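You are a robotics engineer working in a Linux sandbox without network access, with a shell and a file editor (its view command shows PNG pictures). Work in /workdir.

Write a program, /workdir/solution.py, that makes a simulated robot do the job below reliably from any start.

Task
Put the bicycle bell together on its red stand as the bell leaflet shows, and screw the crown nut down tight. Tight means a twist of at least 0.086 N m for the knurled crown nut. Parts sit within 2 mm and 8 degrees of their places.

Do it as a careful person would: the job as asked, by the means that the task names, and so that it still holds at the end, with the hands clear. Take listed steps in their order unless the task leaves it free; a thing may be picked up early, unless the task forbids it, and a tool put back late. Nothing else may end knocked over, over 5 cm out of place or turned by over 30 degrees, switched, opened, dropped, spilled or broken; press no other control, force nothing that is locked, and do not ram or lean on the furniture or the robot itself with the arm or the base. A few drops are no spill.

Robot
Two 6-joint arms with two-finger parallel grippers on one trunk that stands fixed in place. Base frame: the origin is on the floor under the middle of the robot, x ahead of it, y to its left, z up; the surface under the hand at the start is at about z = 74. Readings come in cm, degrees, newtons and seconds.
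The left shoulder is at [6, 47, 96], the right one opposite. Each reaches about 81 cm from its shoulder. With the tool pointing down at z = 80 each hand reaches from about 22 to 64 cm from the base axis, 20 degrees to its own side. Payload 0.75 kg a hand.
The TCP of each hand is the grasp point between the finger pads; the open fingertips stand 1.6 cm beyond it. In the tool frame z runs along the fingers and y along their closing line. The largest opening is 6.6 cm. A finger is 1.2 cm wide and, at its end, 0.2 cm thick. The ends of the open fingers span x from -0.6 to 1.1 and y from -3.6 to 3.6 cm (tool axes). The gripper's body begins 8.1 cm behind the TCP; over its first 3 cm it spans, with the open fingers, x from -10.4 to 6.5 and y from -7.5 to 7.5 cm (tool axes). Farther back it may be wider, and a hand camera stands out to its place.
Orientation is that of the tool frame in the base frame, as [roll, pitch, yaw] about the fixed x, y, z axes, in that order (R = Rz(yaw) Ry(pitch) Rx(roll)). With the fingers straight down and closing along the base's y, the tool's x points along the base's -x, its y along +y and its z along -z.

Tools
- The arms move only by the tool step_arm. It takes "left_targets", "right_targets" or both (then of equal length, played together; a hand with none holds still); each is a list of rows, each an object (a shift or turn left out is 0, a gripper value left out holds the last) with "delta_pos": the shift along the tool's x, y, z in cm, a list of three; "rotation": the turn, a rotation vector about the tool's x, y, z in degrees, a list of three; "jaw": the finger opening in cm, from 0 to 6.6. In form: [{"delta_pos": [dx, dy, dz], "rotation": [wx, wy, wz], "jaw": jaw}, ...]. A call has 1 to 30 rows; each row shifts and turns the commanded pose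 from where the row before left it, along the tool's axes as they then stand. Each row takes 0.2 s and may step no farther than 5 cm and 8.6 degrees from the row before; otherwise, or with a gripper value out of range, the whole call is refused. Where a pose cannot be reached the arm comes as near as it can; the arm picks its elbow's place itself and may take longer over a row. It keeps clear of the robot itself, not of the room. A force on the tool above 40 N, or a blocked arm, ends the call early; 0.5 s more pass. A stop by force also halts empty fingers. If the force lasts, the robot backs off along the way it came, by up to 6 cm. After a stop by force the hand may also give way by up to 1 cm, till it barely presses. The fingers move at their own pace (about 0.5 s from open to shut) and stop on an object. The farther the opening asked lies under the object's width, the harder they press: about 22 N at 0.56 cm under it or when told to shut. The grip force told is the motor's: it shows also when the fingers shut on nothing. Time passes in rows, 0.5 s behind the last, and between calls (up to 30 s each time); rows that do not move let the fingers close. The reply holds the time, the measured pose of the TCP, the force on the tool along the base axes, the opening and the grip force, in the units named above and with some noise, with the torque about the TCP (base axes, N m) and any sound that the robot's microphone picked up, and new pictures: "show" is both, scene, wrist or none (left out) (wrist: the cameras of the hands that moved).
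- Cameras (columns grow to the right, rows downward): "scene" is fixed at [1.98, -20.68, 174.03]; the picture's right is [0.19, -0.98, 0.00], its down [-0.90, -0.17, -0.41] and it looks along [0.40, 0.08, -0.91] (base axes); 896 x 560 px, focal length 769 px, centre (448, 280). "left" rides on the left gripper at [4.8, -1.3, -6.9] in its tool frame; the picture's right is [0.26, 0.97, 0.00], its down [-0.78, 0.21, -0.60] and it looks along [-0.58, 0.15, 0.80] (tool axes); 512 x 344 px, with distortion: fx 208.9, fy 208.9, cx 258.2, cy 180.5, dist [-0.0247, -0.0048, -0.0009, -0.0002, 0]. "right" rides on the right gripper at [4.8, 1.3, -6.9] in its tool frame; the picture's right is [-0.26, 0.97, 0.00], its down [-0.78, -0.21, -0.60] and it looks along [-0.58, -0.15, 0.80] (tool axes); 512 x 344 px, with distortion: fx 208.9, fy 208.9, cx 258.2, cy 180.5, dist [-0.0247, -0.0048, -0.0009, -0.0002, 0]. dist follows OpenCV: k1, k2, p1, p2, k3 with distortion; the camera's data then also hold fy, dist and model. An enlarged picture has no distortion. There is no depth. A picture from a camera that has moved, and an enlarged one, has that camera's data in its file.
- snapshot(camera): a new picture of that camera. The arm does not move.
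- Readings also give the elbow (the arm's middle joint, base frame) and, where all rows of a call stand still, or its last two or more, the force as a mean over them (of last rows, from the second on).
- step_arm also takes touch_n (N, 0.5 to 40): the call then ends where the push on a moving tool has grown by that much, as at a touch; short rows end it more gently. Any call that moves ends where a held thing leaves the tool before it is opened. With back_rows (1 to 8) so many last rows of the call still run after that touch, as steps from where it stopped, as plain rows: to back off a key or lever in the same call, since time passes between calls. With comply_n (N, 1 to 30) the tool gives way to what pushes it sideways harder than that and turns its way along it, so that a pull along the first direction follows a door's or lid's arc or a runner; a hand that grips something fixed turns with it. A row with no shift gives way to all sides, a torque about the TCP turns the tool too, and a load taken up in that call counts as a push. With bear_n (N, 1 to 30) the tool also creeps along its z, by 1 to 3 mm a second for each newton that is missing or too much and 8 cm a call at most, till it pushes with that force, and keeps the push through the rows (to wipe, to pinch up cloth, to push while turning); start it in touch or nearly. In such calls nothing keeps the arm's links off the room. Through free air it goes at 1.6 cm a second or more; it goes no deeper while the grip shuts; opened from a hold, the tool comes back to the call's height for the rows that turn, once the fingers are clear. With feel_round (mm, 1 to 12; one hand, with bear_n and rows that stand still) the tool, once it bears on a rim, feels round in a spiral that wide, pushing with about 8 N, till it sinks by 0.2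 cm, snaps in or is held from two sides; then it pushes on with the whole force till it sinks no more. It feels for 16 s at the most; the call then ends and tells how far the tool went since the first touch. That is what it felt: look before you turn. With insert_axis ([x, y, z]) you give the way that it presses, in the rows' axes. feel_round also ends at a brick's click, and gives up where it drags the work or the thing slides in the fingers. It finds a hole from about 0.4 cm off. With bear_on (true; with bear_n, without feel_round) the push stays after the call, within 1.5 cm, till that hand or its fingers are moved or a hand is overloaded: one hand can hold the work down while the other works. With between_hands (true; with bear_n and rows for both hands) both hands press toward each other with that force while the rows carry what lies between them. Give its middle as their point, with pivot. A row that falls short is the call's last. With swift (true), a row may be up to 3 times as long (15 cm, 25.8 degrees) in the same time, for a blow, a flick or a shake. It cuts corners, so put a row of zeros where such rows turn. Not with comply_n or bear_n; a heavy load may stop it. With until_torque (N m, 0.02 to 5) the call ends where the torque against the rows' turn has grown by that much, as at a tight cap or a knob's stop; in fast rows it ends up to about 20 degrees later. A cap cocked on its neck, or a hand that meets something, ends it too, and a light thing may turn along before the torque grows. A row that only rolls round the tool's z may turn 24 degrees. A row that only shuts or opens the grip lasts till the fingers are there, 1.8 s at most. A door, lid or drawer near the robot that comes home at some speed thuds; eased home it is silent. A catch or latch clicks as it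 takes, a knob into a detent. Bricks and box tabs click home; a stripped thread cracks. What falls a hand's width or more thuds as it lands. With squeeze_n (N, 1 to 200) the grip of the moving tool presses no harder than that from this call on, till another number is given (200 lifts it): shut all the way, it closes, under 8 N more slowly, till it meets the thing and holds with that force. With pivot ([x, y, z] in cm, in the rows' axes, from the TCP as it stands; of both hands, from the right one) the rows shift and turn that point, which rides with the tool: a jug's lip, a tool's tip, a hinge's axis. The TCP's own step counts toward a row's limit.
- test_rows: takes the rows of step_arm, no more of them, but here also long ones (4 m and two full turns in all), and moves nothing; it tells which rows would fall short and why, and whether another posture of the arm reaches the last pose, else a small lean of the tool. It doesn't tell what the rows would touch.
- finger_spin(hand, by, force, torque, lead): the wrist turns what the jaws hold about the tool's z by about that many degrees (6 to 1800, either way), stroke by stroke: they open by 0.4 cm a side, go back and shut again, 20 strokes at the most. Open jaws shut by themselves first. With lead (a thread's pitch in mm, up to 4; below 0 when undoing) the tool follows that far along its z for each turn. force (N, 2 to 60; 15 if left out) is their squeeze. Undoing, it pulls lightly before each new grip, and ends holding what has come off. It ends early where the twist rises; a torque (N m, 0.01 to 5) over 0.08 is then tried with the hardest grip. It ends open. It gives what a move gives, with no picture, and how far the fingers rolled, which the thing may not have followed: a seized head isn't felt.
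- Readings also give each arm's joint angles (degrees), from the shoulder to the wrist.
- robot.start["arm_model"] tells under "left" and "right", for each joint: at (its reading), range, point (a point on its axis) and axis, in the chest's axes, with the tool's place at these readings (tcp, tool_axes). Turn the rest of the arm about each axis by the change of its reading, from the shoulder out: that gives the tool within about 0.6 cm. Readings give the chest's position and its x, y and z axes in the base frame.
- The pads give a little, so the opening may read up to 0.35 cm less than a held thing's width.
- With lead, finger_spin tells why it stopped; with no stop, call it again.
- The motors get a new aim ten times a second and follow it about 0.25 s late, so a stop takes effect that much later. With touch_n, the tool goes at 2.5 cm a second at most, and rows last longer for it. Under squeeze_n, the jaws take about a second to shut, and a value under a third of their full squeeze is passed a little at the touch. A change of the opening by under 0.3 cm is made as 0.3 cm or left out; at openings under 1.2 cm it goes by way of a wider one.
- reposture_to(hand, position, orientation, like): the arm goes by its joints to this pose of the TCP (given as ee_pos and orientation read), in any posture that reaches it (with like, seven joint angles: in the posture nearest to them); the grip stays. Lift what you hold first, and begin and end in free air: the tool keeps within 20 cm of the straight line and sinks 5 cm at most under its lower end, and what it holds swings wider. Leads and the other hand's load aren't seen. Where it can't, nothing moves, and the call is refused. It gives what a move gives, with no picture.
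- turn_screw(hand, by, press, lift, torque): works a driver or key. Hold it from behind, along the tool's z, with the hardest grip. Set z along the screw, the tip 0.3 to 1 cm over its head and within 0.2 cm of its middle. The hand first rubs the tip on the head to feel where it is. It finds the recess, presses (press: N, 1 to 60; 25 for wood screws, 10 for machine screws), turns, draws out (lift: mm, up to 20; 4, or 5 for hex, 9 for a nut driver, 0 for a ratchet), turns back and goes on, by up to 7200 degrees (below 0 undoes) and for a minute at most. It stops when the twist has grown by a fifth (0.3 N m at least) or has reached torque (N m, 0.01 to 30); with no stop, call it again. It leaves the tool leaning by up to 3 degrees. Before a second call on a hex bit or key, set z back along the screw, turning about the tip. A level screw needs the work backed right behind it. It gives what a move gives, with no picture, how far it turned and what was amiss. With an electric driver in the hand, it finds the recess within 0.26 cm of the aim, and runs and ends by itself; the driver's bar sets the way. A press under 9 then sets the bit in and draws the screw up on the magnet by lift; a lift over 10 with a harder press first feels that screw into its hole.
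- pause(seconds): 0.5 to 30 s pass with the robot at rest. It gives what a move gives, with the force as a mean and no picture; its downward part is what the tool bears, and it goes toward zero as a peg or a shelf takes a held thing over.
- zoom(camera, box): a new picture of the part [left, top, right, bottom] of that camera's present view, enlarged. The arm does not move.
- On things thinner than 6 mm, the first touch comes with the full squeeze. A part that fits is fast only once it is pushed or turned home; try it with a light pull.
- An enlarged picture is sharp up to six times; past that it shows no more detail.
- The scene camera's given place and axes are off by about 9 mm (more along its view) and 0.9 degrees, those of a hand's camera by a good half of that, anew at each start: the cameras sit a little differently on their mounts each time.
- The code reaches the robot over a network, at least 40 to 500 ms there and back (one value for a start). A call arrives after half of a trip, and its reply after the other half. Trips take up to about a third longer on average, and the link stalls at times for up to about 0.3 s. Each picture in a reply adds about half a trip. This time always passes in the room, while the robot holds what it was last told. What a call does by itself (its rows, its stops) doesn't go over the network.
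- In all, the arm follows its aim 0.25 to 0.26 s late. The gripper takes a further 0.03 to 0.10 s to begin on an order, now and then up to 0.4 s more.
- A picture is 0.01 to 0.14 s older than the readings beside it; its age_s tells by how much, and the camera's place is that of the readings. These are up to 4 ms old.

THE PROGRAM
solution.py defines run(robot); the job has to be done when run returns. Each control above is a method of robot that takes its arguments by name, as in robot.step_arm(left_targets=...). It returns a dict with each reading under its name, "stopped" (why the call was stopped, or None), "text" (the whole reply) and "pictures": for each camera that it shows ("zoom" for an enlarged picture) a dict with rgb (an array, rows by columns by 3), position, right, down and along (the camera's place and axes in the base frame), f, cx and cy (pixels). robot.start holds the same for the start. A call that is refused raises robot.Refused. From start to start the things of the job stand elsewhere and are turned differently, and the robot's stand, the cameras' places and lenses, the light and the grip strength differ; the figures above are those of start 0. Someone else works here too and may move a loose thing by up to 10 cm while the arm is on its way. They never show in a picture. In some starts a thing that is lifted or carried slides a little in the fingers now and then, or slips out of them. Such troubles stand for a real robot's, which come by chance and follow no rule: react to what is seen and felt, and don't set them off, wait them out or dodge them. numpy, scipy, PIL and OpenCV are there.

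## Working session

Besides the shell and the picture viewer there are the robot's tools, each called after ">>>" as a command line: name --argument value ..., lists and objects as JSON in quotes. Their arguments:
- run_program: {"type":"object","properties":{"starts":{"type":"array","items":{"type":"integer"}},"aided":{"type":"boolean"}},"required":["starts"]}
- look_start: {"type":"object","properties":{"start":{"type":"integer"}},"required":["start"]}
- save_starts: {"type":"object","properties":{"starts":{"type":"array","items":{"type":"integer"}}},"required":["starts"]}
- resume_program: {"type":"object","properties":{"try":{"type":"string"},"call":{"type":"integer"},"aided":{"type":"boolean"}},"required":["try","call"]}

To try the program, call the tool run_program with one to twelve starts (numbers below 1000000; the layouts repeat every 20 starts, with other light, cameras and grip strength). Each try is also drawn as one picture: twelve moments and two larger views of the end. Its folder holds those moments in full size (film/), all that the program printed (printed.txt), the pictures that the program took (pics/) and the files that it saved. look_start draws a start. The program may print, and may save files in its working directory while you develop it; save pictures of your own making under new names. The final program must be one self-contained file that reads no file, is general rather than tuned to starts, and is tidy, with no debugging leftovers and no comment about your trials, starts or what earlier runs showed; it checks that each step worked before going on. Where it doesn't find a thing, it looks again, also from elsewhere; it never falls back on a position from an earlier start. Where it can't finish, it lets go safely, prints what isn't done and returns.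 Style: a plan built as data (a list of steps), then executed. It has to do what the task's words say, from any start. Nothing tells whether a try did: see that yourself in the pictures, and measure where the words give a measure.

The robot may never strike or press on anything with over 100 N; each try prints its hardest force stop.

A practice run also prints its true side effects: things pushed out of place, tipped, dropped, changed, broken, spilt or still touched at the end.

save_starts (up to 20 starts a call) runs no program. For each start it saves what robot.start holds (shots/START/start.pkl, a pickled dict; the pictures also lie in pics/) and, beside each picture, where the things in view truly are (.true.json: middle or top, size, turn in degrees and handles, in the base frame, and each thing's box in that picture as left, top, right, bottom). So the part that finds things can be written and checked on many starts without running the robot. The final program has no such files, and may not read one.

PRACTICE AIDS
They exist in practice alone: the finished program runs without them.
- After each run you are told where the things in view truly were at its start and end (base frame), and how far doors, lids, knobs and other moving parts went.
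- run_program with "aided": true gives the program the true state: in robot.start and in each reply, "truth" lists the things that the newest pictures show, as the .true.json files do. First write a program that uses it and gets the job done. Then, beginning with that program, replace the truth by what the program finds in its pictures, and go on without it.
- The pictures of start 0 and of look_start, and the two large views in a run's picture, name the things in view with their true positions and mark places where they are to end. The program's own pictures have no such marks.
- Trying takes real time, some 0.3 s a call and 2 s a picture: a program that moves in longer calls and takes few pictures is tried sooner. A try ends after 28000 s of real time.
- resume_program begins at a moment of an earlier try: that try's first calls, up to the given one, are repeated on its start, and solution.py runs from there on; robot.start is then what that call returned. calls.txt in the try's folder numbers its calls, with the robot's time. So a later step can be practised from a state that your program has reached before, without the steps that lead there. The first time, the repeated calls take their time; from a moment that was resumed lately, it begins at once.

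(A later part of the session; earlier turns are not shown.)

```bash
cd /workdir && sed -n 470,960p solution.py
```

```text
def fingers(jaw, sections=len(FINGER)):
    stacks = [finger_sections(jaw, side)[-sections:] for side in (1, -1)]
    return join([loft([*stack, np.tile(stack[-1].mean(0), (4, 1))], 0) for stack in stacks])


def gripper_corners(jaw):
    body = [(x, y, -behind) for back, front, half, behind in BODY for x in (back, front) for y in (-half, half)]
    return np.r_[finger_sections(jaw, 1)[-2:].reshape(-1, 3), finger_sections(jaw, -1)[-2:].reshape(-1, 3), body]


def gripper_distance(points, narrow, wide):
    """How far points of the hand's frame lie from the gripper while its jaws move between two openings."""
    x, y, z = points[..., 0], np.abs(points[..., 1]), points[..., 2]
    back, front, inner, outer = (np.interp(-z, FINGER[:, 0], column) for column in FINGER.T[1:])
    distance = np.maximum.reduce([z, 0.93 * (back - x), x - front,
                                  narrow / 2 + inner - y, 0.9 * (y - wide / 2 - outer)])
    for back, front, half, behind in BODY:
        distance = np.minimum(distance, np.maximum.reduce([z + behind, back - x, x - front, y - half]) - 0.3)
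    return distance


# ---------------------------------------------------------------- the arms

# The middle of the area that both hands reach, at the height of a board on the table, in the base frame.
WORKPLACE = np.array([44.0, 0.0, 74.9])


class Setback(Exception):
    """A step did not go as planned."""


def joint_rates(forward, q, pivot):
    """The step about the pivot that one degree of each joint makes."""
    here = forward(q)
    return np.transpose([gap(moved, here, pivot) / 0.01 for moved in forward(q + 0.01 * np.eye(6))])


class Chain:
    """An arm as its motors read it. Tool poses are given from the shoulder, along the chest's axes."""

    LOW, HIGH = np.array([-150, -60, 27, -100, 14, -165]), np.array([150, 66, 160, 100, 120, 165])
    SOFTNESS, FRICTION = np.array([0, 1.4, 0.7, 4.0, 2.1, 10]), np.array([0.18, 0.28, 0.28, 0.11, 0.3, 0.15])
    # A joint that doesn't slide still creeps towards its aim, with these time constants in seconds.
    CREEP = np.array([18, 46, 14, 40, 45, 100])
    # Points along the upper front edge of the robot's own pedestal.
    PEDESTAL = np.array([(11.5, y, -12.4) for y in range(-12, 13)])

    def __init__(self, start, hand):
        model = start['arm_model'][hand]
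        shoulder, elbow, wrist = np.array(model['point'])[[1, 3, 5]]
        links = np.diff([shoulder, elbow, wrist, model['tcp']], axis=0)
        self.upper, self.fore, self.last = np.linalg.norm(links, axis=1)
        self.bend = np.degrees(np.arccos(unit(elbow - shoulder)[2])) - model['at'][1]
        self.root = pose(np.round(start['chest position'], 1) + shoulder)

    def forward(self, q):
        waist, shoulder, elbow, roll, pitch, spin = np.moveaxis(q, -1, 0)
        return (about(2, waist) @ about(1, shoulder + self.bend) @ pose(UP * self.upper) @ about(1, elbow - self.bend)
                @ pose(UP * self.fore) @ about(2, roll) @ about(1, pitch) @ about(2, spin) @ pose(UP * self.last))

    def backward(self, tool):
        x, y, z = np.moveaxis(tool[..., :3, 3] - self.last * tool[..., :3, 2], -1, 0)
        span, waist, lean = np.sqrt(x * x + y * y + z * z), np.arctan2(y, x), np.arctan2(np.hypot(x, y), z)
        rise, fall = (np.arccos(np.clip((a * a + span * span - b * b) / (2 * a * span), -1, 1))
                      for a, b in ((self.upper, self.fore), (self.fore, self.upper)))
        w = np.swapaxes(about(2, np.degrees(waist)) @ about(1, np.degrees(lean + fall)), -1, -2) @ tool
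        angles = [waist, lean - rise, rise + fall, np.arctan2(w[..., 1, 2], w[..., 0, 2]),
                  np.arccos(np.clip(w[..., 2, 2], -1, 1)), np.arctan2(w[..., 2, 1], -w[..., 2, 0])]
        return np.degrees(np.stack(angles, axis=-1)) + [0, -self.bend, self.bend, 0, 0, 0]

    def leeway(self, q):
        """How far the gripper stays from the pedestal."""
        hand = self.forward(q) @ TIPS
        edge = (self.PEDESTAL - hand[..., None, :3, 3] * (1, 0, 1)) @ hand[..., :3, :3]
        return gripper_distance(edge, 0, WIDEST).min(-1)

    def allows(self, q, margin=0.5):
        return np.all((q > self.LOW) & (q < self.HIGH), axis=-1) & (self.leeway(q) > margin)

    def holding(self, q):
        """The aim that just bears the arm's weight, and how far it may stray before friction lets a joint slide."""
        def height(q):
            elbow = self.upper * np.cos(np.radians(q[..., 1] + self.bend))
            return 0.384 * elbow + apply(self.forward(q), (-0.5, 0, -13.5))[..., 2]

        lift = (height(q[..., None, :] + 0.01 * np.eye(6)) - height(q)[..., None]) / 0.01 * self.SOFTNESS
        return q + lift, self.FRICTION + 0.7 * np.abs(lift)


class Arm:
    """One arm, seen in the world frame: the stand's, with its origin on the board under the bell.

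    The joints' offsets and the places of shoulder and camera are learnt from pictures of the stand."""

    DOUBT = np.array([2, 0.5, 0.5, 4, 2.5, 2.5, 0.5, 0.5, 0.6, 0.7, 0.7, 0.7, 10, 10, 1, 0.3, 0.3, 1])

    def __init__(self, robot, hand):
        self.robot, self.hand, self.side = robot, hand, 1 if hand == 'left' else -1
        self.chain, self.signs = Chain(robot.start, hand), np.array([-self.side, 1, 1, -self.side, 1, -self.side])
        self.read(robot.start)
        self.aim = self.q.copy()
        self.lens = robot.start['pictures'][hand]
        self.given_mount = inverse(self.chain.root @ self.chain.forward(self.q)) @ camera_pose(self.lens)
        self.palm = inverse(self.given_mount) @ TIPS
        self.given_root, self.sightings = pose(-WORKPLACE) @ self.chain.root, []
        self.errors, self.covariance = np.zeros(18), np.diag(self.DOUBT ** 2)
        self.world, self.load, self.held, self.width = pose(), None, None, None

    def read(self, reply):
        """Merges the readings of the joints and of the tool's pose, both of which are rounded."""
        axes = Rotation.from_euler('xyz', reply[f'{self.hand}_orientation'], degrees=True).as_matrix()
        tool = inverse(self.chain.root) @ pose(reply[f'{self.hand}_ee_pos'], axes)
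        q = np.delete(reply[f'{self.hand}_joint angles'], 2) * self.signs
        weight = np.array([4, 4, 4, 0.8, 0.8, 0.8])
        rates = joint_rates(self.chain.forward, q, tool[:3, 3]) * weight[:, None]
        misfit = gap(tool, self.chain.forward(q), tool[:3, 3]) * weight
        self.q = q + np.linalg.solve(rates.T @ rates + np.eye(6), rates.T @ misfit)
        self.jaw, self.squeeze, self.reply = reply[f'{self.hand}_width'], reply[f'{self.hand}_grip_force'], reply

    # Calibration

    def links(self, errors):
        """The shoulder in the world and the camera on the tool."""
        return (self.world @ nudge(errors[12:], self.given_root[:3, 3]) @ self.given_root,
                nudge(errors[6:12], self.given_mount[:3, 3]) @ self.given_mount)

    def camera_at(self, q, errors=None):
        errors = self.errors if errors is None else errors
        root, mount = self.links(errors)
        return root @ self.chain.forward(q + errors[:6]) @ mount

    def hand_at(self, q):
        return self.camera_at(q) @ self.palm

    def joints_for(self, hand):
        root, mount = self.links(self.errors)
        return self.chain.backward(inverse(root) @ hand @ inverse(mount @ self.palm)) - self.errors[:6]

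    def joints_on_from_here(self, hands):
        q = self.joints_for(hands)
        if np.abs(q - self.q).max() > 180:
            raise Setback('the wrist cannot turn so far')
        return q

    def wrench(self, point, spin):
        """The hand with the last joint's axis through a point, leaning from the vertical no more than it must."""
        x, y, _ = point - self.shoulder
        hands = (spun(np.degrees(np.arctan2(y, x)), point) @ about(1, 180 - np.arange(25)) @ about(2, spin)
                 @ pose(-UP * TIPS[2, 3]) @ self.links(self.errors)[1] @ self.palm)
        return hands[np.argmax(self.joints_for(hands)[:, 2] > 40)]

    def strain(self, hands):
        """How ill the arm's posture suits fine work at these poses; infinite where it can't reach."""
        q = self.joints_for(hands)
        _, _, elbow, roll, pitch, spin = np.moveaxis(q, -1, 0)
        excess = np.maximum([(62 - elbow) / 14, (45 - elbow) / 4, np.abs(roll) / 60, (36 - pitch) / 14,
                             (pitch - 105) / 10, (np.abs(spin) - 152) / 10], 0)
        return np.where(self.chain.allows(q), np.sum(excess ** 2, axis=0), np.inf)

    def obliquity(self, hands):
        """The angle from the vertical at which the camera sees the fingertips."""
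        return np.degrees(np.arccos(hands[..., 2, :3] @ unit(inverse(self.palm)[:3, 3])))

    @property
    def shoulder(self):
        return self.links(self.errors)[0][:3, 3]

    @property
    def pose(self):
        return self.hand_at(self.q)

    @property
    def twist(self):
        """The torque that works against a clockwise turn of the tool."""
        return -self.chain.forward(self.q)[:3, 2] @ self.reply[f'{self.hand}_moment']

    def doubt(self, q, pivot):
        """The covariance of a thing's pose, as this camera would see it."""
        here = self.camera_at(q)
        rates = np.transpose([gap(self.camera_at(q, self.errors + 0.01 * e), here, pivot) / 0.01 for e in np.eye(18)])
        return rates @ self.covariance @ rates.T + WOBBLE

    def learn(self, view, match, pivot):
        """Takes in where a picture shows the stand."""
        weight = np.linalg.cholesky(inverse(inverse(match.information + 1e-3 * np.eye(6)) + WOBBLE)).T
        self.sightings.append((view.q, inverse(match.pose) @ view.camera, weight))
        joints = np.array([q for q, _, _ in self.sightings])

        def misfit(errors):
            pairs = zip(self.sightings, self.camera_at(joints, errors))
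            return np.concatenate([errors / self.DOUBT]
                                  + [weight @ gap(seen, camera, pivot) for (_, seen, weight), camera in pairs])

        result = least_squares(misfit, self.errors, loss='soft_l1', f_scale=3, max_nfev=12)
        self.errors, self.covariance = result.x, inverse(result.jac.T @ result.jac + np.diag(0.01 / self.DOUBT ** 2))

    # Pictures

    def picture(self, point, span):
        """An enlarged picture that shows about this many cm around the point, from top to bottom."""
        camera, lens = self.camera_at(self.q), self.lens
        local, size = apply(inverse(camera), point), np.array(lens['rgb'].shape[1::-1]) / 2
        half = size * np.clip(lens['f'] * span / local[2] / (2 * size[1]), 1 / 6, 1)
        middle = np.clip([lens['cx'], lens['cy']] + lens['f'] * local[:2] / local[2], half, 2 * size - half)
        reply = self.robot.zoom(camera=self.hand, box=np.r_[middle - half, middle + half].tolist())
        view = View(reply['pictures']['zoom'], camera)
        view.q, view.hand = self.q, self.pose
        view.fingers = fingers(self.jaw).at(view.hand)
        return view

    # Motion

    def rows(self, aims):
        poses = self.chain.forward(np.array([self.aim, *aims]))
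        return [{'delta_pos': step[:3, 3].round(4).tolist(), 'rotation': turn_vector(step[:3, :3]).round(4).tolist()}
                for step in inverse(poses[:-1]) @ poses[1:]]

    def send(self, aims, jaw=None, **options):
        rows = self.rows(aims)
        if jaw is not None:
            rows[0]['jaw'] = float(np.clip(jaw, 0, WIDEST))
        for first in range(0, len(rows), 30):
            self.read(self.robot.step_arm(**{f'{self.hand}_targets': rows[first:first + 30]}, **options))
            self.aim = aims[:first + 30][-1]
            if self.reply['stopped']:
                reason, self.aim = self.reply['stopped'], self.q
                self.halt()
                raise Setback(reason)

    def take_aim(self, aim):
        """Sets the commanded pose outright, whereas rows only move it on from wherever it is."""
        tool = self.chain.root @ self.chain.forward(aim)
        angles = Rotation.from_matrix(tool[:3, :3]).as_euler('xyz', degrees=True)
        try:
            reply = self.robot.reposture_to(hand=self.hand, position=tool[:3, 3].tolist(), orientation=angles.tolist(),
                                            like=np.insert(aim * self.signs, 2, 0).tolist())
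        except self.robot.Refused:
            aims = np.linspace(self.aim, aim, min(int(np.abs(aim - self.aim).max() / 2) + 4, 31))[1:]
            reply = self.robot.step_arm(**{f'{self.hand}_targets': self.rows(aims)})
        self.read(reply)
        self.aim = self.q if reply['stopped'] else aim

    def halt(self):
        """Aims so that the joints creep no further."""
        self.take_aim(self.chain.holding(self.q)[0])
        self.wait(0.5)

    def follow(self, path, speed=1.0, **options):
        """Moves through the joint angles of a path, starting and ending gently and aiming ahead of the friction."""
        corners = np.array([self.q, *path])
        path = np.concatenate([np.linspace(a, b, int(np.abs(b - a).max() / 2) + 2)
                               for a, b in zip(corners, corners[1:])])
        tools = self.chain.forward(path)
        steps = inverse(tools[:-1]) @ tools[1:]
        strides = np.maximum.reduce([np.linalg.norm(steps[:, :3, 3], axis=1) / 3.0,
                                     np.linalg.norm(turn_vector(steps[:, :3, :3]), axis=1) / 6.0,
                                     np.abs(np.diff(path, axis=0)).max(1) / 7.5])
        length = np.r_[0, np.cumsum(1e-9 + strides)]
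        count = int(length[-1] / speed + 4.5)
        pace = np.minimum(np.minimum(np.arange(count) + 0.5, np.arange(count)[::-1] * 0.8 + 0.3), 3)
        marks = length[-1] * np.r_[0, 0, np.cumsum(pace)] / pace.sum()
        path = np.transpose([np.interp(marks, length, column) for column in path.T])
        aims, play = self.chain.holding(path)
        lead = self.aim - aims[0]
        for k, travel in enumerate(path[np.minimum(np.arange(len(path)) + 2, len(path) - 1)] - path):
            lead = np.clip(lead + np.clip(10 * travel, -0.7, 0.7), -0.88 * play[k], 0.88 * play[k])
            aims[k] += lead
        self.send(aims, **options)

    def shift(self, goal, speed=0.2, **options):
        """A short straight move."""
        self.follow(self.joints_on_from_here(between(self.pose, goal, 4)), speed, **options)

    def grip(self, jaw, **options):
        self.send([self.aim] * 3, jaw, **options)

    def spin(self, angle, pace, **options):
        """Turns the last joint alone, by so many degrees a row, and tells whether nothing stopped it."""
        try:
            self.send(np.linspace(self.aim, self.aim + angle * np.eye(6)[5], int(abs(angle) / pace) + 2)[1:], **options)
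        except Setback:
            return False
        return True

    def error(self, target, point):
        return gap(target, self.pose, apply(self.pose, point))

    def slide(self, target):
        """A short quick move, good to about a millimetre."""
        goal = self.joints_on_from_here(target)
        aim, play = self.chain.holding(goal)
        self.take_aim(aim + np.clip(8 * (goal - self.q), -0.92 * play, 0.92 * play))
        self.wait(0.5)

    def creep(self, error, point):
        """Aims within the friction of the big joints, so that a point of the hand slowly makes up an error."""
        rates = joint_rates(self.hand_at, self.q, apply(self.pose, point))
        aim, play = self.chain.holding(self.q)
        scatter = np.linalg.norm(inverse(rates) * np.repeat([0.02, 0.11], 3), axis=1)
        push = np.maximum(0.9 * play - 1.1 * scatter, 0.02)[:3]
        weight = np.array([100, 100, 35])
        system = np.r_[weight[:, None] * rates[:3, :3] * push * 4 / self.chain.CREEP[:3], 0.25 * np.eye(3)]
        aim[:3] += push * lsq_linear(system, np.r_[weight * np.clip(error[:3], -0.12, 0.12), 0, 0, 0], (-1, 1)).x
        self.take_aim(aim)

    def wait(self, seconds):
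        self.read(self.robot.pause(seconds=seconds))

    def settle(self, target, across, along, point=(0, 0, 0), slides=4, rounds=50):
        """Brings a point of the hand to within these distances of its target, sideways and in height; returns the miss.

        Each new aim jolts the wrist a little, so an aim is kept for as long as it helps."""
        self.wait(0.5)
        last = -np.inf
        for _ in range(rounds):
            error = self.error(target, point)
            side, height, angle = np.linalg.norm(error[:2]), abs(error[2]), np.linalg.norm(error[3:])
            miss = (side / 0.03) ** 2 + height / 0.05
            if slides and (side > max(across, 0.16) or height > max(along, 0.25) or angle > 1.0):
                self.slide(target)
                slides, last = slides - 1, -np.inf
            elif side < across and height < along and last < np.inf:
                break
            elif miss < last - 0.15:
                self.wait(1.5)
                last = miss
            else:
                self.creep(error, point)
                last = np.inf
        return np.linalg.norm(self.error(target, point)[:3])


# ---------------------------------------------------------------- the kit

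BOARD, TABLE = (-14.0, 12.0, -26.0, 26.0), -0.9
BELL = np.array([0.0, 0.0, 7.0])
FOOT_TOP, PLATE = 1.98, 6.21
LEVER_PIN, GEAR_PIN, SPRING_PIN, EAR_PIN = (-1.7, -0.8), (-0.1, 1.5), (0.9, -1.6), (0.12, 1.02)

FOOT = soft_box(-4.5, 4.5, -6.5, 6.5, 0.0, FOOT_TOP, 0.27)
CRADLE = join([soft_box(x, x + 0.79, y, y + 1.58, 1.7, 5.19, 0.25) for x in (-1.49, 0.7) for y in (-5.79, 4.21)])
HANDLEBAR = lathe([(0, -6.39), (1.06, -6.39), (1.06, 6.39), (0, 6.39)], count=32).at(pose((0, 0, 4.33)) @ about(0, 90))
BASE = join([lathe([(0, 5.92), (2.7, 5.92), (2.7, PLATE), (0, PLATE)], count=48),
             loft([[(*(2.55 * a), PLATE), (*(2.55 * a), 6.51), (*(2.7 * a), 6.51), (*(2.7 * a), PLATE)]
                   for a in circle(40, -94, 176)]),
             pin(0.53, PLATE, 6.49, 0), pin(0.38, 6.49, 8.75, 0.05), pin(0.245, 8.75, 9.7, 0.105),
             pin(0.2, PLATE, 7.08, 0.08, LEVER_PIN), pin(0.2, PLATE, 7.08, 0.08, GEAR_PIN),
             pin(0.35, PLATE, 6.45, 0, SPRING_PIN), pin(0.15, 6.45, 7.07, 0.07, SPRING_PIN)])
STAND = FOOT + CRADLE + HANDLEBAR + BASE
# Room left for the leaflet and whatever else stands behind the board.
SURROUNDINGS = join([box(0, 0.5, -50, -6, 0, 33).at(pose((16.2, 0, TABLE)) @ about(1, 36)),
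                     box(21, 30, -6, 16, 4.5, 5), box(16, 30, 16, 45, 4.5, 5)])
# The board has a peg for each of these parts. The camera looks for them there first.
HOMES = {'gear': spun(8.2, (-8.55, 11.5, 0.6)), 'pinion': spun(12.9, (-8.55, 19, 0.8)),
         'rotor': spun(90, (-0.53, 12.5, 0.8)),
         'first ring': pose((-0.25, 20, 0.8)), 'second ring': pose((6.6, 20, 0.8))}
BLOCKS = box(-10.5, -6.05, -15.34, -10.8, 0, 0.9) + box(-8.8, -6.23, -20.26, -19.68, 0, 0.9)
PEGS = join([pin(0.6, 0, 0.8, 0, (3.0, -20.55)), pin(0.21, 0.8, 1.14, 0, (3.0, -20.55)),
             *(pin(0.55, 0, home[2, 3], 0, home[:2, 3]) for home in HOMES.values())])
# The heights of the table, the board, the blocks and the stand's foot.
LEVELS = np.array([TABLE, 0, 0.9, FOOT_TOP])

# Each part has its origin where its bore meets its underside.
LEVER_OUTLINE = [(2.5, -0.43), (2.5, 0.43), (0.56, 0.43), (0.47, 1.05), (0.14, 1.35), (-0.2, 1.09), (-0.28, 0.46),
                 (-0.49, 0.15), *teeth(191.9 + 4.83 * np.arange(-2, 3), 4.83, 2.24, 2.37, 0.8, 0.25), (-0.27, -0.43)]
LEVER = join([prism(LEVER_OUTLINE, 0, 0.24, (0, 0)), tube(0.26, 0.435, 0.24, 0.67),
              pin(0.15, 0.24, 0.85, 0.07, EAR_PIN), soft_box(2.3, 3.79, -0.47, 0.51, 0, 1.5, 0.23)])
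SPRING = join([*(bush(0.22, 0.355, 0.225, 0.028).at(pose((x, 0, 0))) for x in (-1, 1)),
               helix(0.23, 0.043, 1.21, 8).at(pose(0.265 * UP)).weighted(0.2)])
GEAR = cog(22, 0.226, 0.838, 0.935, 0.76, 0.3, 0.5).at(pose((0, 0, 0.3))) + tube(0.226, 0.45, 0, 0.3).weighted(0.2)
PINION = cog(14, 0.407, 0.565, 0.662, 0.74, 0.29, 0.62)
WING = soft_box(0.59, 2.04, -0.48, 0.48, 0, 0.25, 0.06) + pin(0.18, 0.25, 0.85, 0.07, (1.5, 0))
ROTOR = bush(0.41, 0.675, 0.99) + WING + WING.at(spun(180))
RING = bush(0.27, 0.65, 0.4)
NUT = join([cog(20, 0.25, 0.739, 0.803, 0.73, 0.42, 0.905),
            lathe(circle(6, 0, 90) * (0.725, 0.33) + (0, 0.905), count=20, crease=0)])
DOME = lathe([(0.27, 2.1), (2.0, 1.5), (2.77, 0.5), (2.77, 0), (2.89, 0),
              *(circle(12, 0, 88.1) ** (0.7, 1) * (2.89, 1.75) + (0, 0.45)), (0.27, 2.1), (2.0, 1.5)], count=64)
# The dome mirrors its surroundings, so its outline counts for less than its rim and its hole.
DOME.weights[(DOME.edges[:, :2, 2].max(1) > 0.5) & (DOME.edges[:, :2, 2].max(1) < 2.09)] *= 0.3
DOME.weights[np.linalg.norm(DOME.edges[:, :2, :2], axis=2).max(1) < 0.3] *= 5


def all_round(count):
    return np.arange(count) * 360 / count


def pinches(centre, width, yaws, rolls=(0,), cost=0.0):
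    """Grips on a part at a point, as (pose of the hand, width, cost). With no yaw the jaws close along the part's y."""
    hands = (spun(np.array(yaws), centre)[:, None, None, None] @ about(0, np.array(rolls))[:, None, None]
             @ about(1, all_round(60))[:, None] @ pose(np.outer((-0.25, 0, 0.25), (1, 0, 0))))
    costs = cost + (wrap(np.array(rolls), 90)[:, None, None] / 8) ** 2 + np.array([0.25, 0, 0.25])
    costs = np.broadcast_to(costs, hands.shape[:4])
    return [(hand, width, each) for hand, each in zip(hands.reshape(-1, 4, 4), costs.ravel())]


class Part:
    """A part of the bell: its shape, how it can be held and where it is thought to be.

    It looks the same in so many turns about its z, and may swing about that by these angles unnoticed. Its bore opens
    at its mouth, and the jaws open by the slack to let it go. Its clarity is the share of its edges that show for sure
    on the bell. Its spot is the point under it where it last was."""

    def __init__(self, name, mesh, turns, grips, swings=(), mouth=(0, 0, 0), slack=0.6, clarity=0.35):
        self.name, self.mesh, self.turns, self.swings = name, mesh, turns, swings
        self.mouth, self.slack, self.clarity = np.array(mouth, float), slack, clarity
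        self.grips, self.widths, self.costs = (np.array(column) for column in zip(*grips))
        # The camera can't see a mouth that lies behind the fingers.
        self.costs += 3 * np.maximum(-apply(inverse(self.grips), self.mouth)[:, 0] - 1, 0) ** 2
        self.grudges, self.cloud = np.zeros(len(grips)), mesh.cloud(0.14)
        self.middle = (self.cloud.min(0) + self.cloud.max(0)) / 2
        self.radius = np.linalg.norm(self.cloud - self.middle, axis=1).max()
        self.twins = about(2, all_round(turns))
        self.pose, self.spot, self.sketchbook = HOMES.get(name), np.zeros(3), None

    def under(self, where):
        return np.r_[apply(where, self.middle)[:2], apply(where, self.cloud)[:, 2].min()]

    def likelihood(self, where):
        """A small bonus for lying upright, and a penalty for standing on end."""
        height = apply(where, self.middle)[..., 2] - apply(where, self.cloud)[..., 2].min(-1)
        return 0.05 * where[..., 2, 2] - 0.6 * (np.maximum(height - self.middle[2], 0) / self.radius) ** 2

    def shun(self, grip):
        """Makes a grip that has failed, and those like it, less attractive."""
        likeness = np.sum(self.grips[:, :3, :3] * self.grips[grip, :3, :3], axis=(1, 2)) - 3
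        self.grudges = 0.8 * self.grudges + 2.5 * np.exp(4 * likeness)

    def nearest_twin(self, where, other):
        twins = where @ self.twins
        return twins[np.argmax(np.sum(twins[:, :3, :3] * other[:3, :3], axis=(1, 2)))]

    def apart(self, a, b):
        """How unlike two poses of the part look, in degrees, with a millimetre counting as two."""
        step = gap(self.nearest_twin(a, b), b, apply(b, self.middle))
        return np.linalg.norm(step[3:]) + 20 * np.linalg.norm(apply(a, self.middle) - apply(b, self.middle))


def make_parts():
    ring = pinches((0, 0, 0.14), 1.3, all_round(24))
    coil = pinches((0, 0, 0.265), 0.52, (0, 180), (-18, -6, 0, 6, 18, 60, 72, 84, 90, 96, 108, 120))
    # Taken by its ends, the spring swings round unless the fingertips lie along the axes of its eyes.
    eyes = [(hand @ pose(0.22 * UP), width, cost)
            for hand, width, cost in pinches((0, 0, 0.12), 2.7, (90, 270), cost=-2) if abs(hand[2, 2]) < 0.15]
    # A finger that brushes a wing turns the rotor in the grip.
    wings = (WING + WING.at(spun(180))).cloud(0.14)
    hub = [grip for grip in pinches((0, 0, 0.55), 1.35, np.add.outer((0, 180), range(-45, 46, 9)).ravel())
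           if gripper_distance(apply(inverse(grip[0]), wings), 1.25, 1.35).min() > 0.12]
    return {part.name: part for part in (
        Part('lever', LEVER, 1, pinches((3.05, 0.02, 0.6), 0.98, (0, 180))
             + pinches((3.05, 0.02, 0.75), 1.49, (90, 270), cost=0.5)),
        Part('spring', SPRING, 2, coil + eyes, slack=0.4, clarity=0.26),
        Part('gear', GEAR, 22, pinches((0, 0, 0.48), 1.87, all_round(22))),
        Part('pinion', PINION, 14, pinches((0, 0, 0.26), 1.32, all_round(28))),
        Part('rotor', ROTOR, 2, hub + pinches((0, 0, 0.12), 4.08, (90, 270), cost=8), swings=range(12, 180, 12)),
        Part('first ring', RING, 24, ring), Part('second ring', RING, 24, ring),
        Part('dome', DOME, 24, pinches((0, 0, 0.27), 5.78, all_round(24)), mouth=(0, 0, 2.1)),
        Part('nut', NUT, 20, pinches((0, 0, 0.42), 1.6, all_round(20))))}


# ---------------------------------------------------------------- finding parts

def sphere(count):
    z, angle = 1 - (2 * np.arange(count) + 1) / count, np.arange(count) * np.pi * (3 - 5 ** 0.5)
    return np.c_[np.sqrt(1 - z * z)[:, None] * np.c_[np.cos(angle), np.sin(angle)], z]


def righting(ups):
    """The turns that bring these directions to the vertical."""
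    axes = unit(np.cross(ups, UP) + (1e-9, 0, 0))
    return pose(np.zeros_like(ups), turn(axes * np.degrees(np.arccos(np.clip(ups[..., 2:], -1, 1)))))


class Sketchbook:
    """The ways in which a part may lie, and short strokes along its edges as they show from all sides."""

    SIDES, STROKES = sphere(160), 56

    def __init__(self, part):
        ups = np.r_[[UP, -UP], sphere(90)] if part.turns < 3 else np.insert(circle(13, 0, 180)[:, ::-1], 1, 0, axis=1)
        lying = righting(ups) @ pose(-part.middle)
        heights = apply(lying, part.cloud)[..., 2]
        stable = np.ptp(heights, axis=1) < min(3.6, 1.5 * part.radius + 0.8)
        lying = (pose(np.outer(-heights.min(1), UP)) @ lying)[stable]
        yaws = all_round(int(np.clip(16 * part.radius, 24, 48)))
        self.poses = (about(2, yaws[yaws < 360 / (2 if part.turns == 2 else 1)])[:, None] @ lying).reshape(-1, 4, 4)
        self.middle, self.bonus, self.strokes = part.middle, 0.3 * part.likelihood(self.poses), []
        blank = {'rgb': np.zeros((300, 300, 3), np.uint8), 'f': 3000 / part.radius, 'cx': 150, 'cy': 150}
        view = View(blank, pose())
        for turned in inverse(righting(-self.SIDES)):
            view.camera = pose(part.middle) @ turned @ pose(-25 * UP)
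```

```bash
cd /workdir && sed -n 960,1490p solution.py
```

```text
            view.camera = pose(part.middle) @ turned @ pose(-25 * UP)
            points, normals, weight, edge, _ = view.outline(part.mesh, spacing=5)
            outward = (normals * np.sign(np.sum(normals * (view.project(points)[0] - 150), 1))[:, None]) @ (1, 1j)
            weight = weight / np.sqrt(np.exp(-np.abs(outward[:, None] - outward) ** 2 / 0.2) @ weight)
            bearing = np.angle(outward / np.sqrt(weight @ outward ** 2 + 1e-9) * (1 - 1j))
            order = np.argsort(np.round(4 * bearing), kind='stable')
            marks = (np.arange(self.STROKES) + 0.5) / self.STROKES * weight.sum()
            chosen = order[np.searchsorted(np.cumsum(weight[order]), marks)]
            along = unit(np.diff(part.mesh.edges[edge[chosen], :2], axis=1)[:, 0])
            self.strokes.append(np.r_[points[chosen], points[chosen] + 0.05 * along])
        self.strokes = np.array(self.strokes)

    def shadows(self, eye):
        """For each pose, where the strokes show on the level it lies on, and in which of eight directions they run."""
        sides = np.argmax((apply(inverse(self.poses), eye) - self.middle) @ self.SIDES.T, axis=1)
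        points = apply(self.poses, self.strokes[sides])
        start, end = np.split((eye + (points - eye) * eye[2] / (eye[2] - points[..., 2:]))[..., :2], 2, axis=1)
        x, y = np.moveaxis(end - start, -1, 0)
        return start, np.round(np.arctan2(y, x) * 8 / np.pi).astype(int) % 8


def edge_maps(view, spot, count, pixel, cover):
    """How clearly edges of eight directions show on the level around a spot, in cells of two pixels."""
    ticks = pixel * np.arange(-2 * count, 2 * count + 1)
    pixels, depth = view.project(spot + np.stack(np.meshgrid(ticks, ticks, 0, indexing='ij'), -1)[:, :, 0])
    pixels, shrink = pixels.astype(np.float32), pixel * view.f / np.median(depth)
    smooth = cv2.GaussianBlur(np.sqrt(view.rgb.astype(np.float32) + 8), (0, 0), 0.7 * max(shrink, 1))
    flat = cv2.remap(smooth, pixels, None, cv2.INTER_LINEAR, borderMode=cv2.BORDER_REPLICATE)
    bare = cv2.remap(np.uint8(~view.mask(cover.over(spot[2] + 0.25))), pixels, None, cv2.INTER_NEAREST)
    bare = cv2.erode(bare, np.ones((7, 7), np.uint8))
    gx, gy = np.gradient(flat, axis=(0, 1))
    maps = []
    for c, s in circle(16)[:8]:
        across, along = np.linalg.norm(gy * c - gx * s, axis=2), np.linalg.norm(gx * c + gy * s, axis=2)
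        clear = np.maximum(across - 1.1 * along, 0) ** 2
        clear = cv2.dilate(bare * clear / (clear + 0.04), np.ones((3, 3), np.uint8))
        maps.append((cv2.GaussianBlur(clear, (0, 0), 0.6) - 0.8 * cv2.GaussianBlur(clear, (0, 0), 12))[::2, ::2])
    return np.array(maps, np.float32)


def scan(view, part, spot, reach, pixel, cover):
    """The poses in which a part may lie on the level around a spot, with their merits, the best first."""
    if part.sketchbook is None:
        part.sketchbook = Sketchbook(part)
    points, directions = part.sketchbook.shadows(view.eye - spot)
    cells, steps = np.round(points / pixel / 2).astype(int), int(reach / pixel / 2)
    margin = np.abs(cells).max()
    maps = edge_maps(view, spot, margin + steps, pixel, cover)
    windows = sliding_window_view(maps, (2 * steps + 1,) * 2, axis=(1, 2))
    merits, places = [], []
    for direction, cell in zip(directions, cells + margin):
        quarters = windows[direction.reshape(4, -1), *cell.T.reshape(2, 4, -1)].mean(1)
        total = np.prod(np.maximum(quarters, 0) + 0.02, axis=0)
        merits.append(total.max() ** 0.25)
        places.append((*np.divmod(total.argmax(), len(total)), steps))
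    poses = pose(spot + (np.array(places) - steps) * 2 * pixel) @ part.sketchbook.poses
    merits = np.array(merits) + part.sketchbook.bonus
    order = np.argsort(-merits)
    return merits[order], poses[order]


def rating(match):
    return (match.score - 0.1) * match.count ** 0.5


def recognise(view, part, spot, reach, cover):
    """The best merit of a part near a spot in a close picture, and its likeliest poses."""
    merits, poses = scan(view, part, spot, reach, 0.025, cover)
    guesses, matches = [], []
    for guess in poses[:300]:
        if len(guesses) < 8 and all(part.apart(guess, other) > 25 for other in guesses):
            guesses.append(guess)
            match = Match(guess)
            for spread in ((0.06, 0.06, 0.3, 7, 7, 5), (0.03, 0.03, 0.3, 4, 4, 3)):
                match = fit([view], part.mesh, match.pose, np.array(spread), cover, apply(match.pose, part.middle))
            matches.append(match)
    return merits[0], [match.pose for match in sorted(matches, key=rating, reverse=True)[:4]]


def reconcile(views, covers, part, guess, tilt):
    """The pose near a guess that suits pictures from several sides, each a little off, and its match in each."""
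    stray, matches = sigmas(0.08, 0.08, 0.08, tilt / 4, tilt / 4, 1), []
    for doubt in (sigmas(0.2, 0.2, 0.4, tilt, tilt, 4), sigmas(0.2, 0.2, 0.2, tilt / 2, tilt / 2, 2)):
        belief, matches = Belief(guess, doubt), []
        for view, cover in zip(views, covers):
            matches.append(best_fit(view, part.mesh, belief.pose, belief.covariance + stray, 1, 2, cover=cover))
            if matches[-1].score > 0.15:
                belief.take(matches[-1], stray)
        guess = belief.pose
    return guess, matches


# ---------------------------------------------------------------- keeping clear

DOWN = about(1, 180)
ATTITUDES = np.array([about(2, yaw) @ about(1, pitch) @ about(0, roll) @ DOWN for yaw in range(0, 360, 15)
                      for pitch in range(-45, 46, 9) for roll in range(-30, 31, 10)])


def floor(points, margin=0.1):
    x, y = points[..., 0], points[..., 1]
    on_board = (x > BOARD[0] - margin) & (x < BOARD[1] + margin) & (y > BOARD[2] - margin) & (y < BOARD[3] + margin)
    return np.where(on_board, 0.0, TABLE)


def ground(points):
    """The height of what lies under points: the bell's base, the stand's foot, the board or the table."""
    x, y, z = np.moveaxis(np.abs(points), -1, 0)
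    over_base, over_foot = (np.hypot(x, y) < 2.6) & (z > 5), (x < 4.3) & (y < 6.3) & (z > 1)
    return np.select([over_base, over_foot], [PLATE, FOOT_TOP], floor(points, -0.2))


def headroom(hands, jaw):
    """For each pose of the hand, how far the gripper stays over board and table."""
    corners = apply(hands, gripper_corners(jaw))
    return np.min(corners[..., 2] - floor(corners) - np.repeat([0, 0.3], [16, 8]), axis=-1)


def under_bell(hand):
    return np.all(np.abs(hand[:3, 3]) < (4.5, 6.5, 4))


def drawn_back(hand, height):
    """A pose of the hand, raised at right angles to its closing line, or backed well out from under the bell."""
    if under_bell(hand):
        return hand @ pose(-1.7 * height * UP)
    return pose(height * unit(UP - hand[2, 1] * hand[:3, 1])) @ hand


class Room:
    """What the hands have to keep clear of, as named clouds of points."""

    def __init__(self):
        rim = np.array([(BOARD[i], BOARD[j], 0) for i, j in ((0, 2), (1, 2), (1, 3), (0, 3))])
        self.clouds = {'base': BASE.cloud(0.14), 'stand': (FOOT + CRADLE + HANDLEBAR).cloud(0.5),
                       'supports': (BLOCKS + PEGS).cloud(0.3), 'surroundings': SURROUNDINGS.cloud(2.0),
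                       'rim': np.linspace(rim, np.roll(rim, 1, axis=0), 150).reshape(-1, 3)}

    def put(self, part, where):
        part.pose = where
        if where is None:
            self.clouds.pop(part.name, None)
        else:
            self.clouds[part.name], part.spot = apply(where, part.cloud), part.under(where)

    def points(self, skip=()):
        return np.concatenate([cloud for name, cloud in self.clouds.items() if name not in skip])

    def clearance(self, hands, narrow, wide, skip=()):
        """For each pose of the hand, how near the gripper comes to anything."""
        points, places = self.points(skip), hands[:, :3, 3]
        points = points[np.linalg.norm(points - places.mean(0), axis=1) < 22 + np.ptp(places, axis=0).max()]
        distances = gripper_distance(apply(inverse(hands), points), narrow, wide)
        return np.minimum(headroom(hands, wide), distances.min(1, initial=9))

    def load_clearance(self, hands, load, skip=()):
        """For each pose of the hand, how near the points that it carries come to anything."""
        points = apply(hands, load)
        distance = cKDTree(self.points(skip)).query(points, distance_upper_bound=3)[0]
        return np.minimum(distance, points[..., 2] - floor(points)).min(1)

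    def route(self, arm, goal, jaw):
        """Joint angles that lead to the goal, rising as little as keeps the hand and its load clear."""
        start, best = arm.pose, (-np.inf, None)
        for rise in (0, 2, 4, 7, 11, 16):
            ends = []
            for end in (start, goal):
                height = min(rise, max(20 - end[2, 3], 0))
                inward = unit((arm.shoulder - end[:3, 3]) * (1, 1, 0)) * max(height - 4, 0) * 0.4
                ends.append(arm.joints_for(between(end, pose(UP * height + inward) @ end, 4)))
            up, down = ends[0], ends[1][::-1]
            across = np.linspace(up[-1], down[0], int(np.abs(down[0] - up[-1]).max() / 4) + 6)
            path = np.r_[up, across, down, arm.joints_for(goal)[None]]
            hands = arm.hand_at(path)
            room = np.minimum(self.clearance(hands, min(jaw, arm.jaw), max(jaw, arm.jaw)), arm.chain.leeway(path))
            if arm.load:
                room = np.minimum(room, self.load_clearance(hands, apply(arm.held, arm.load.cloud[::6])))
            away = np.minimum(*(np.linalg.norm(hands[:, :3, 3] - end[:3, 3], axis=1) + min(there, 0.4) - 0.2
                                for end, there in ((start, room[0]), (goal, room[-1]))))
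            spare = np.min(room - np.minimum(away * np.where(away > 0, 0.4, 1), 2.0)) - 3 * np.any(path[:, 2] < 16)
            if spare > best[0]:
                best = spare, path
            if spare >= 0:
                break
        return best[1]

    def go(self, arm, goal, jaw=None):
        if goal is None:
            raise Setback('there is no room for the hand')
        arm.follow(self.route(arm, goal, arm.jaw if jaw is None else jaw), 0.7 if arm.load else 1.0, jaw=jaw)
        arm.halt()

    def vantage(self, arm, point, distance, cost, margin=1.5):
        """The cheapest free pose from which the camera sees the point between the open fingers."""
        eye = inverse(arm.palm)[:3, 3]
        hands = pose(point) @ ATTITUDES @ pose(-eye - distance * unit((0.6, 0, 0.9) - eye))
        joints = arm.joints_for(hands)
        allowed = arm.chain.allows(joints, 1.5)
        hands, joints = hands[allowed], joints[allowed]
        order = np.argsort(cost(unit(apply(hands, eye) - point), joints))
        for first in range(0, len(order), 20):
            batch = hands[order[first:first + 20]]
            free = batch[self.clearance(batch, WIDEST, WIDEST) > margin]
            if len(free):
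                return free[0]
        return None

    def park(self, arm):
        self.go(arm, arm.hand_at(np.array([3.0 * arm.side, -20, 112, 0, 88, 0])), WIDEST)


# ---------------------------------------------------------------- calibration

# Views of the stand: its distance from the camera, and the wrist's three angles.
STAND_VIEWS = ((25, 0, 70, 0), (22, 0, 50, -50), (21, 25, 75, -110), (20, 0, 75, -160), (20, -25, 60, -60),
               (19, 0, 35, 20), (19, 25, 65, 70), (18, -15, 70, 150), (30, 0, 100, 90))


def red_patches(view):
    """The places where the stand may be, by the red patches of a picture, the likeliest first."""
    red, green, blue = cv2.GaussianBlur(view.rgb, (0, 0), 1.5).astype(float).transpose(2, 0, 1)
    redness = np.minimum(red - 3 * green + 2 * blue, red - green) / (red + green + blue + 30)
    found = []
    for level in (0.02, 0.04, 0.07, 0.11, 0.16):
        mask = cv2.morphologyEx((redness > level).astype(np.uint8), cv2.MORPH_CLOSE, np.ones((11, 11), np.uint8))
        for contour in cv2.findContours(mask, cv2.RETR_EXTERNAL, cv2.CHAIN_APPROX_SIMPLE)[0]:
            middle, size, _ = cv2.minAreaRect(view.on_level(contour[:, 0], 1.7)[:, :2].astype(np.float32))
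            found.append((np.linalg.norm(np.sort(size) - (9.5, 13.5)), np.array([*middle, 0])))
    places = []
    for misfit, place in sorted(found, key=lambda item: item[0]):
        if misfit < 7 and np.linalg.norm(place) < 25 and all(np.linalg.norm(place - other) > 1.5 for other in places):
            places.append(place)
    return places[:3]


def find_stand(arm):
    """Looks down at the table till the stand is recognised, and ties the arm to it."""
    for waist, shoulder, elbow, pitch in ((-57, 25, 55, 108), (-45, 20, 62, 115), (-35, 15, 70, 105), (-45, 5, 80, 85)):
        arm.follow([np.array([waist * arm.side, shoulder, elbow, 0, pitch, 0])], jaw=WIDEST)
        arm.halt()
        wide = arm.picture(apply(arm.camera_at(arm.q), (0, 0, 30)), 60)
        for place in red_patches(wide):
            view = arm.picture(place + 4 * UP, 24)
            match = best_fit(view, STAND, pose(place), sigmas(0.6, 0.6, 1, 3, 3, 3), 0.5, 8, cover=view.fingers,
                             pivot=place + 4 * UP)
            if match.score > 0.38:
                arm.learn(view, match, BELL)
                return
    raise Setback('the red stand was not found')


def see_stand(arm, cover=None, span=13, tries=6):
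    view = arm.picture(BELL - 2.5 * UP, span)
    cover = view.fingers if cover is None else view.fingers + cover
    return view, best_fit(view, STAND, pose(), arm.doubt(arm.q, BELL), 0.45, tries, cover=cover, pivot=BELL)


def calibrate(arm, room):
    find_stand(arm)
    for distance, roll, pitch, spin in STAND_VIEWS:
        wish = np.array([roll * arm.side, pitch, spin * arm.side])
        goal = room.vantage(arm, BELL - 2 * UP, distance,
                            lambda _, q: np.linalg.norm((q[:, 3:] - wish) * (1, 1, 0.5), axis=1), margin=3)
        if goal is not None:
            room.go(arm, goal)
            view, match = see_stand(arm)
            if match.score > 0.38:
                arm.learn(view, match, BELL)
    if len(arm.sightings) < 6:
        raise Setback('the stand was not seen well enough')


def find_fingertips(arm, room):
    """Measures where the fingers are from the camera, with the bare board behind them."""
    for y in (17, 10, 22):
        spot = np.array([-3.0, y * arm.side, 0])
        room.go(arm, room.vantage(arm, spot, 17, lambda sight, q: np.abs(q[:, 5]) / 200 - sight[:, 2]))
        seen = []
        for jaw in (2.0, WIDEST):
            arm.grip(jaw)
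            view = arm.picture(apply(arm.pose, (-0.6, 0, -0.8)), 6.5 if jaw > 3 else 4)
            seen.append((view, arm.jaw))
        step, covariance = np.zeros(6), sigmas(0.6, 0.45, 0.6, 0.6, 0.6, 0.6)
        scores = []
        for view, jaw in seen[::-1] + seen:
            view.camera = inverse(arm.palm)
            belief = Belief(nudge(step, np.zeros(3)), covariance)
            match = best_fit(view, fingers(jaw, 2), belief.pose, covariance + 1e-5 * np.eye(6), 0.8, 16)
            scores.append(match.score)
            belief.take(match, 1e-5 * np.eye(6))
            step, covariance = gap(belief.pose, pose(), np.zeros(3)), belief.covariance
        if min(scores[2:]) > 0.65:
            arm.palm = arm.palm @ belief.pose
            return
    raise Setback('the fingertips were not seen well enough')


# ---------------------------------------------------------------- looking

# The share of a thing's edges that a picture has to show for it to count as seen.
SEEN = 0.25
# Where a part may come to rest on the stand.
ON_STAND = np.array([(0, 0, PLATE), (0, 0, 7.0), *((x, y, FOOT_TOP) for x in (-3, 3) for y in (-3, 3))])


def on_table(x, y):
    """Whether a spot lies on the table, short of the things that stand behind the board."""
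    return -21.7 < x < (21 if -5 < y < 16 else 16) and abs(y) < 45


def cells(xs, ys):
    """The spots of a grid that lie on the board or the open table."""
    spots = np.array([(x, y, 0.0) for y in ys for x in xs if on_table(x, y)]).reshape(-1, 3)
    return spots + np.outer(floor(spots), UP)


def levelled(part, where):
    """A pose, turned about the part's middle till it is upright or upside down, whichever is nearer."""
    middle = apply(where, part.middle)
    return pose(middle) @ righting(where[:3, 2] * np.sign(where[2, 2])) @ pose(-middle) @ where


def come_to_rest(part, where):
    """The nearest pose in which a part can lie, and a bonus for how likely it is to lie so."""
    flat = abs(where[2, 2]) > np.cos(np.radians(4))
    lying = levelled(part, where) if flat else where
    hover = min(part.under(lying)[2] - LEVELS, key=abs)
    flat = flat and -0.2 < hover < 0.3
    where = raised(lying, -hover) if flat else where
    points = apply(where, part.cloud)
    sunk = max(np.max(ground(points) - points[:, 2]), 0)
    misfit = max(sunk - 0.15, 0) + 1.5 * np.clip(hover - 0.2, 0, 0.15)
    return raised(where, sunk), 0.15 * flat + part.likelihood(where) - misfit


class Bench:
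    """The arms, the parts, and what the hands' cameras tell about them.

    The drift is how far off the working arm found the stand when it last looked; it changes with the arm's posture."""

    def __init__(self, robot):
        self.room, self.parts, self.fitted = Room(), make_parts(), set()
        self.arms = {hand: Arm(robot, hand) for hand in ('left', 'right')}
        self.arm, self.drift, self.last_grip = self.arms['left'], pose(), None
        for part in self.parts.values():
            self.room.put(part, part.pose)

    def use(self, arm):
        """Only one arm is over the table at a time."""
        if arm is not self.arm:
            self.room.park(self.arm)
            self.arm = arm

    def cover(self, view, but=None, drift=pose()):
        """All that may hide a thing in a picture."""
        placed = [part.mesh.at(part.pose) for part in self.parts.values() if part is not but and part.pose is not None]
        meshes = [view.fingers, join([STAND, PEGS, *placed]).at(drift)]
        if self.arm.load:
            meshes.append(self.arm.load.mesh.at(view.hand @ self.arm.held))
        return join(meshes)

    def overlook(self, point, distance, angle=0, unlike=np.zeros(3)):
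        """Brings a camera to look at a point, at about this angle from the vertical and unlike a line of sight."""
        offsets = self.room.points()[::8] - point
        offsets = offsets[(offsets[:, 2] > 1.2) & (np.linalg.norm(offsets, axis=1) < 14)]
        outward = unit(point * (1, 1, 0)) * np.exp(-np.linalg.norm(point[:2]) / 10)
        ways = []
        for arm in self.arms.values():
            def cost(sight, q):
                blocked = np.any(np.sum(offsets ** 2, 1) - (sight @ offsets.T) ** 2 < 1.2, axis=-1)
                return (((np.degrees(np.arccos(sight[..., 2])) - angle) / (12 if angle else 32)) ** 2 + 2 * blocked
                        + sight @ (5 * unlike - 3 * outward) + 40 * np.maximum(sight @ unlike - 0.8, 0)
                        + np.maximum(50 - q[..., 2], 0) / 40 + np.abs(q[..., 3:] - arm.q[3:]).max(-1) / 300
                        + 0.8 * (arm is not self.arm))

            hand = self.room.vantage(arm, point, distance, cost)
            if hand is not None:
                ways.append((cost(unit((hand @ inverse(arm.palm))[:3, 3] - point), arm.joints_for(hand)), arm, hand))
        if ways:
            _, arm, hand = min(ways, key=lambda way: way[0])
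            self.use(arm)
            self.room.go(arm, hand, WIDEST)
        return bool(ways)

    # Finding parts

    def sees(self, spot):
        """Whether the camera has the ground around a spot in plain view."""
        view = View(self.arm.lens, self.arm.camera_at(self.arm.q))
        points = spot + 6 * np.c_[circle(8), np.zeros(8)]
        points = points[(np.abs(points[:, :2]) > (4.6, 6.6)).any(1) | (spot[2] > 1)]
        sight = view.eye - spot
        return (unit(sight)[2] > 0.8 and 20 < np.linalg.norm(sight) < 36
                and view.inside(view.project(points)[0], 25).all()
                and not view.hidden(points, fingers(self.arm.jaw).at(self.arm.pose) + STAND).any())

    def survey(self, spots):
        """A picture of the ground around each spot that a camera can get to."""
        spots, pictures = list(spots), []
        while spots:
            in_view = [self.sees(spot) for spot in spots]
            spot = spots.pop(np.argmax(in_view))
            if any(in_view) or self.overlook(spot, 27):
                pictures.append((self.arm.picture(spot, 17.5), spot))
        return pictures

    def follow_leads(self, part, pictures):
        """Examines the places that look most like the part, till it is found."""
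        leads, tried = [], []
        for view, spot in pictures:
            merits, poses = scan(view, part, spot, 4.2, 0.06, self.cover(view))
            middle = apply(poses[0], part.middle)
            sink = 0 if spot[2] > 1 else floor(middle) - spot[2]
            middle = view.on_level(view.project(middle)[0], middle[2] + sink)
            if on_table(*middle[:2]):
                leads.append((merits[0], np.r_[middle[:2], spot[2] + sink]))
        leads.sort(key=lambda lead: -lead[0])
        for merit, spot in leads:
            if merit > 0.3 and len(tried) < 4 and all(np.linalg.norm(spot - other) > 1 for other in tried):
                tried.append(spot)
                if self.examine(part, spot):
                    return True
        return False

    def examine(self, part, spot, reach=1.0):
        """Looks closely at a spot from two sides, and notes the part's pose if it lies there."""
        views, sight = [], np.zeros(3)
        point = spot + UP * part.middle[2]
        for _ in range(2):
            if not self.overlook(point, 16, 27, sight):
                return False
            views.append(self.arm.picture(point, 2.1 * part.radius + 2.2 * reach))
            sight = unit(views[-1].eye - point)
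        covers = [self.cover(view, part) for view in views]
        merits, options = [], []
        for order in (slice(None), slice(None, None, -1)):
            merit, guesses = recognise(views[order][0], part, spot, reach, covers[order][0])
            merits.append(merit)
            flat = [levelled(part, guess) @ pose(part.middle) @ about(0, roll) @ pose(-part.middle)
                    for guess in guesses if abs(guess[2, 2]) > 0.9 for roll in (0, 180)]
            for guess, tilt in [(guess, 6) for guess in guesses] + [(guess, 0.05) for guess in flat[:2]]:
                where, matches = reconcile(views[order], covers[order], part, guess, tilt)
                where, bonus = come_to_rest(part, where)
                options.append((sum(map(rating, matches)) * (1 + bonus), min(match.score for match in matches), where))
        _, score, where = max(options, key=lambda option: option[0])
        found = score > SEEN and score + np.mean(merits) > 0.71
        if found:
            self.room.put(part, where)
        return found

    def search(self, part):
        """Looks for a part where it last was, then around there, then all over the table."""
        if self.examine(part, part.spot, 1.8):
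            return
        near = cells(*(part.spot[:2, None] + (-8, 0, 8)))
        if np.linalg.norm(part.spot[:2]) < 10:
            near = np.r_[near, ON_STAND]
        everywhere = np.r_[cells((-18, -10, -2, 6, 12, 17), range(-44, 37, 8)), ON_STAND]
        for spots in (near, everywhere):
            if self.follow_leads(part, self.survey(spots)):
                return
        raise Setback(f'the {part.name} was not found')

    # Measuring

    def match(self, part, guess, usual, unusual, drift=pose()):
        """Fits a part that lies about at the guess to a new picture."""
        middle = apply(guess, part.middle)
        view = self.arm.picture(middle, 2.1 * part.radius + 0.3 + 4 * unusual[0, 0] ** 0.5)
        match = refit(view, part.mesh, guess, usual + WOBBLE, unusual, self.cover(view, part, drift),
                      apply(guess, part.mouth), part.swings)
        return match

    def look_at(self, part, guess, usual, unusual):
        """Where the camera sees a part that lies about at the guess. If it doesn't, the part counts as lost."""
        match = self.match(part, guess, usual, unusual)
        if match.score < 0.7 * part.clarity:
            self.room.put(part, None)
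            raise Setback(f'the {part.name} is not where it was expected')
        return match.pose

    def look_on_stand(self, part, guess, usual, unusual):
        """Notes where a part lies on the stand, from pictures of both, and tells whether it was seen."""
        self.check_stand()
        match = self.match(part, self.drift @ guess, usual, unusual, self.drift)
        self.room.put(part, inverse(self.drift) @ match.pose if match.score > part.clarity else None)
        return part.pose is not None

    def check_load(self):
        """Measures how the part lies in the fingers, and tells how far its farthest point has moved."""
        arm, part = self.arm, self.arm.load
        view = arm.picture(apply(arm.pose @ arm.held, part.middle), 2.1 * part.radius + 1.0)
        view.camera = inverse(arm.palm)
        match = refit(view, part.mesh, arm.held, sigmas(0.06, 0.03, 0.06, 2, 3, 2), sigmas(0.2, 0.05, 0.25, 6, 10, 4),
                      fingers(arm.jaw), np.zeros(3), part.swings)
        if match.score < SEEN:
            raise Setback(f'the {part.name} has shifted in the fingers')
        moved = np.linalg.norm(apply(match.pose, part.cloud) - apply(arm.held, part.cloud), axis=1).max()
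        arm.held = match.pose
        return moved

    def check_stand(self):
        """Measures the drift. A stand that has slid takes the world along."""
        arm = self.arm
        hidden = self.parts['dome'] in (arm.load, *self.fitted)
        for span in (12, 20) if hidden else (7.5, 16):
            view = arm.picture(BELL - 0.8 * UP, span)
            cover, usual = self.cover(view), arm.doubt(arm.q, BELL) + 2 * WOBBLE
            match = refit(view, STAND, pose(), usual, sigmas(0.4, 0.4, 0, 0, 0, 2), cover, BELL)
            if match.score > 0.3:
                break
        else:
            raise Setback('the stand is not where it was')
        self.drift, slide = match.pose, spun(heading(match.pose), apply(match.pose, BELL) * (1, 1, 0))
        if np.linalg.norm(slide[:2, 3]) > 0.25 or abs(heading(slide)) > 1.5:
            self.drift = inverse(slide) @ match.pose
            for each in self.arms.values():
                each.world = inverse(slide) @ each.world
            for part in self.parts.values():
                if part.pose is not None and part not in self.fitted:
                    self.room.put(part, inverse(slide) @ part.pose)


# ---------------------------------------------------------------- handling the parts

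SQUEEZE = 10
# The twist of a tight nut and that of the wrist's own friction, in N m, and the height of the nut on the dome.
TIGHT, IDLE_TWIST, NUT_HOME = 0.086, 0.035, 8.9
# The highest cost of a way to a seat that is still worth trying. A way to the board may cost twice as much.
AWKWARD = 25.0
# The heights over the board from which a part may be let go.
```

```bash
cd /workdir && grep -n -A8 "def match" dev/bench.py
```

```text
178:    def match(self, part, guess, usual, unusual, drift=pose()):
179-        """Fits a part that lies about at the guess to a new picture."""
180-        middle = apply(guess, part.middle)
181-        view = self.arm.picture(middle, 2.1 * part.radius + 0.3 + 4 * unusual[0, 0] ** 0.5)
182-        match = refit(view, part.mesh, guess, usual + WOBBLE, unusual, self.cover(view, part, drift),
183-                      apply(guess, part.mouth), part.swings)
184-        show(view, part.mesh.at(match.pose), '%s %.2f' % (part.name, match.score), view.fingers)  #D
185-        note('look', part.name, _LOG['refit'], gap(match.pose, guess, middle))  #D
186-        return match
```

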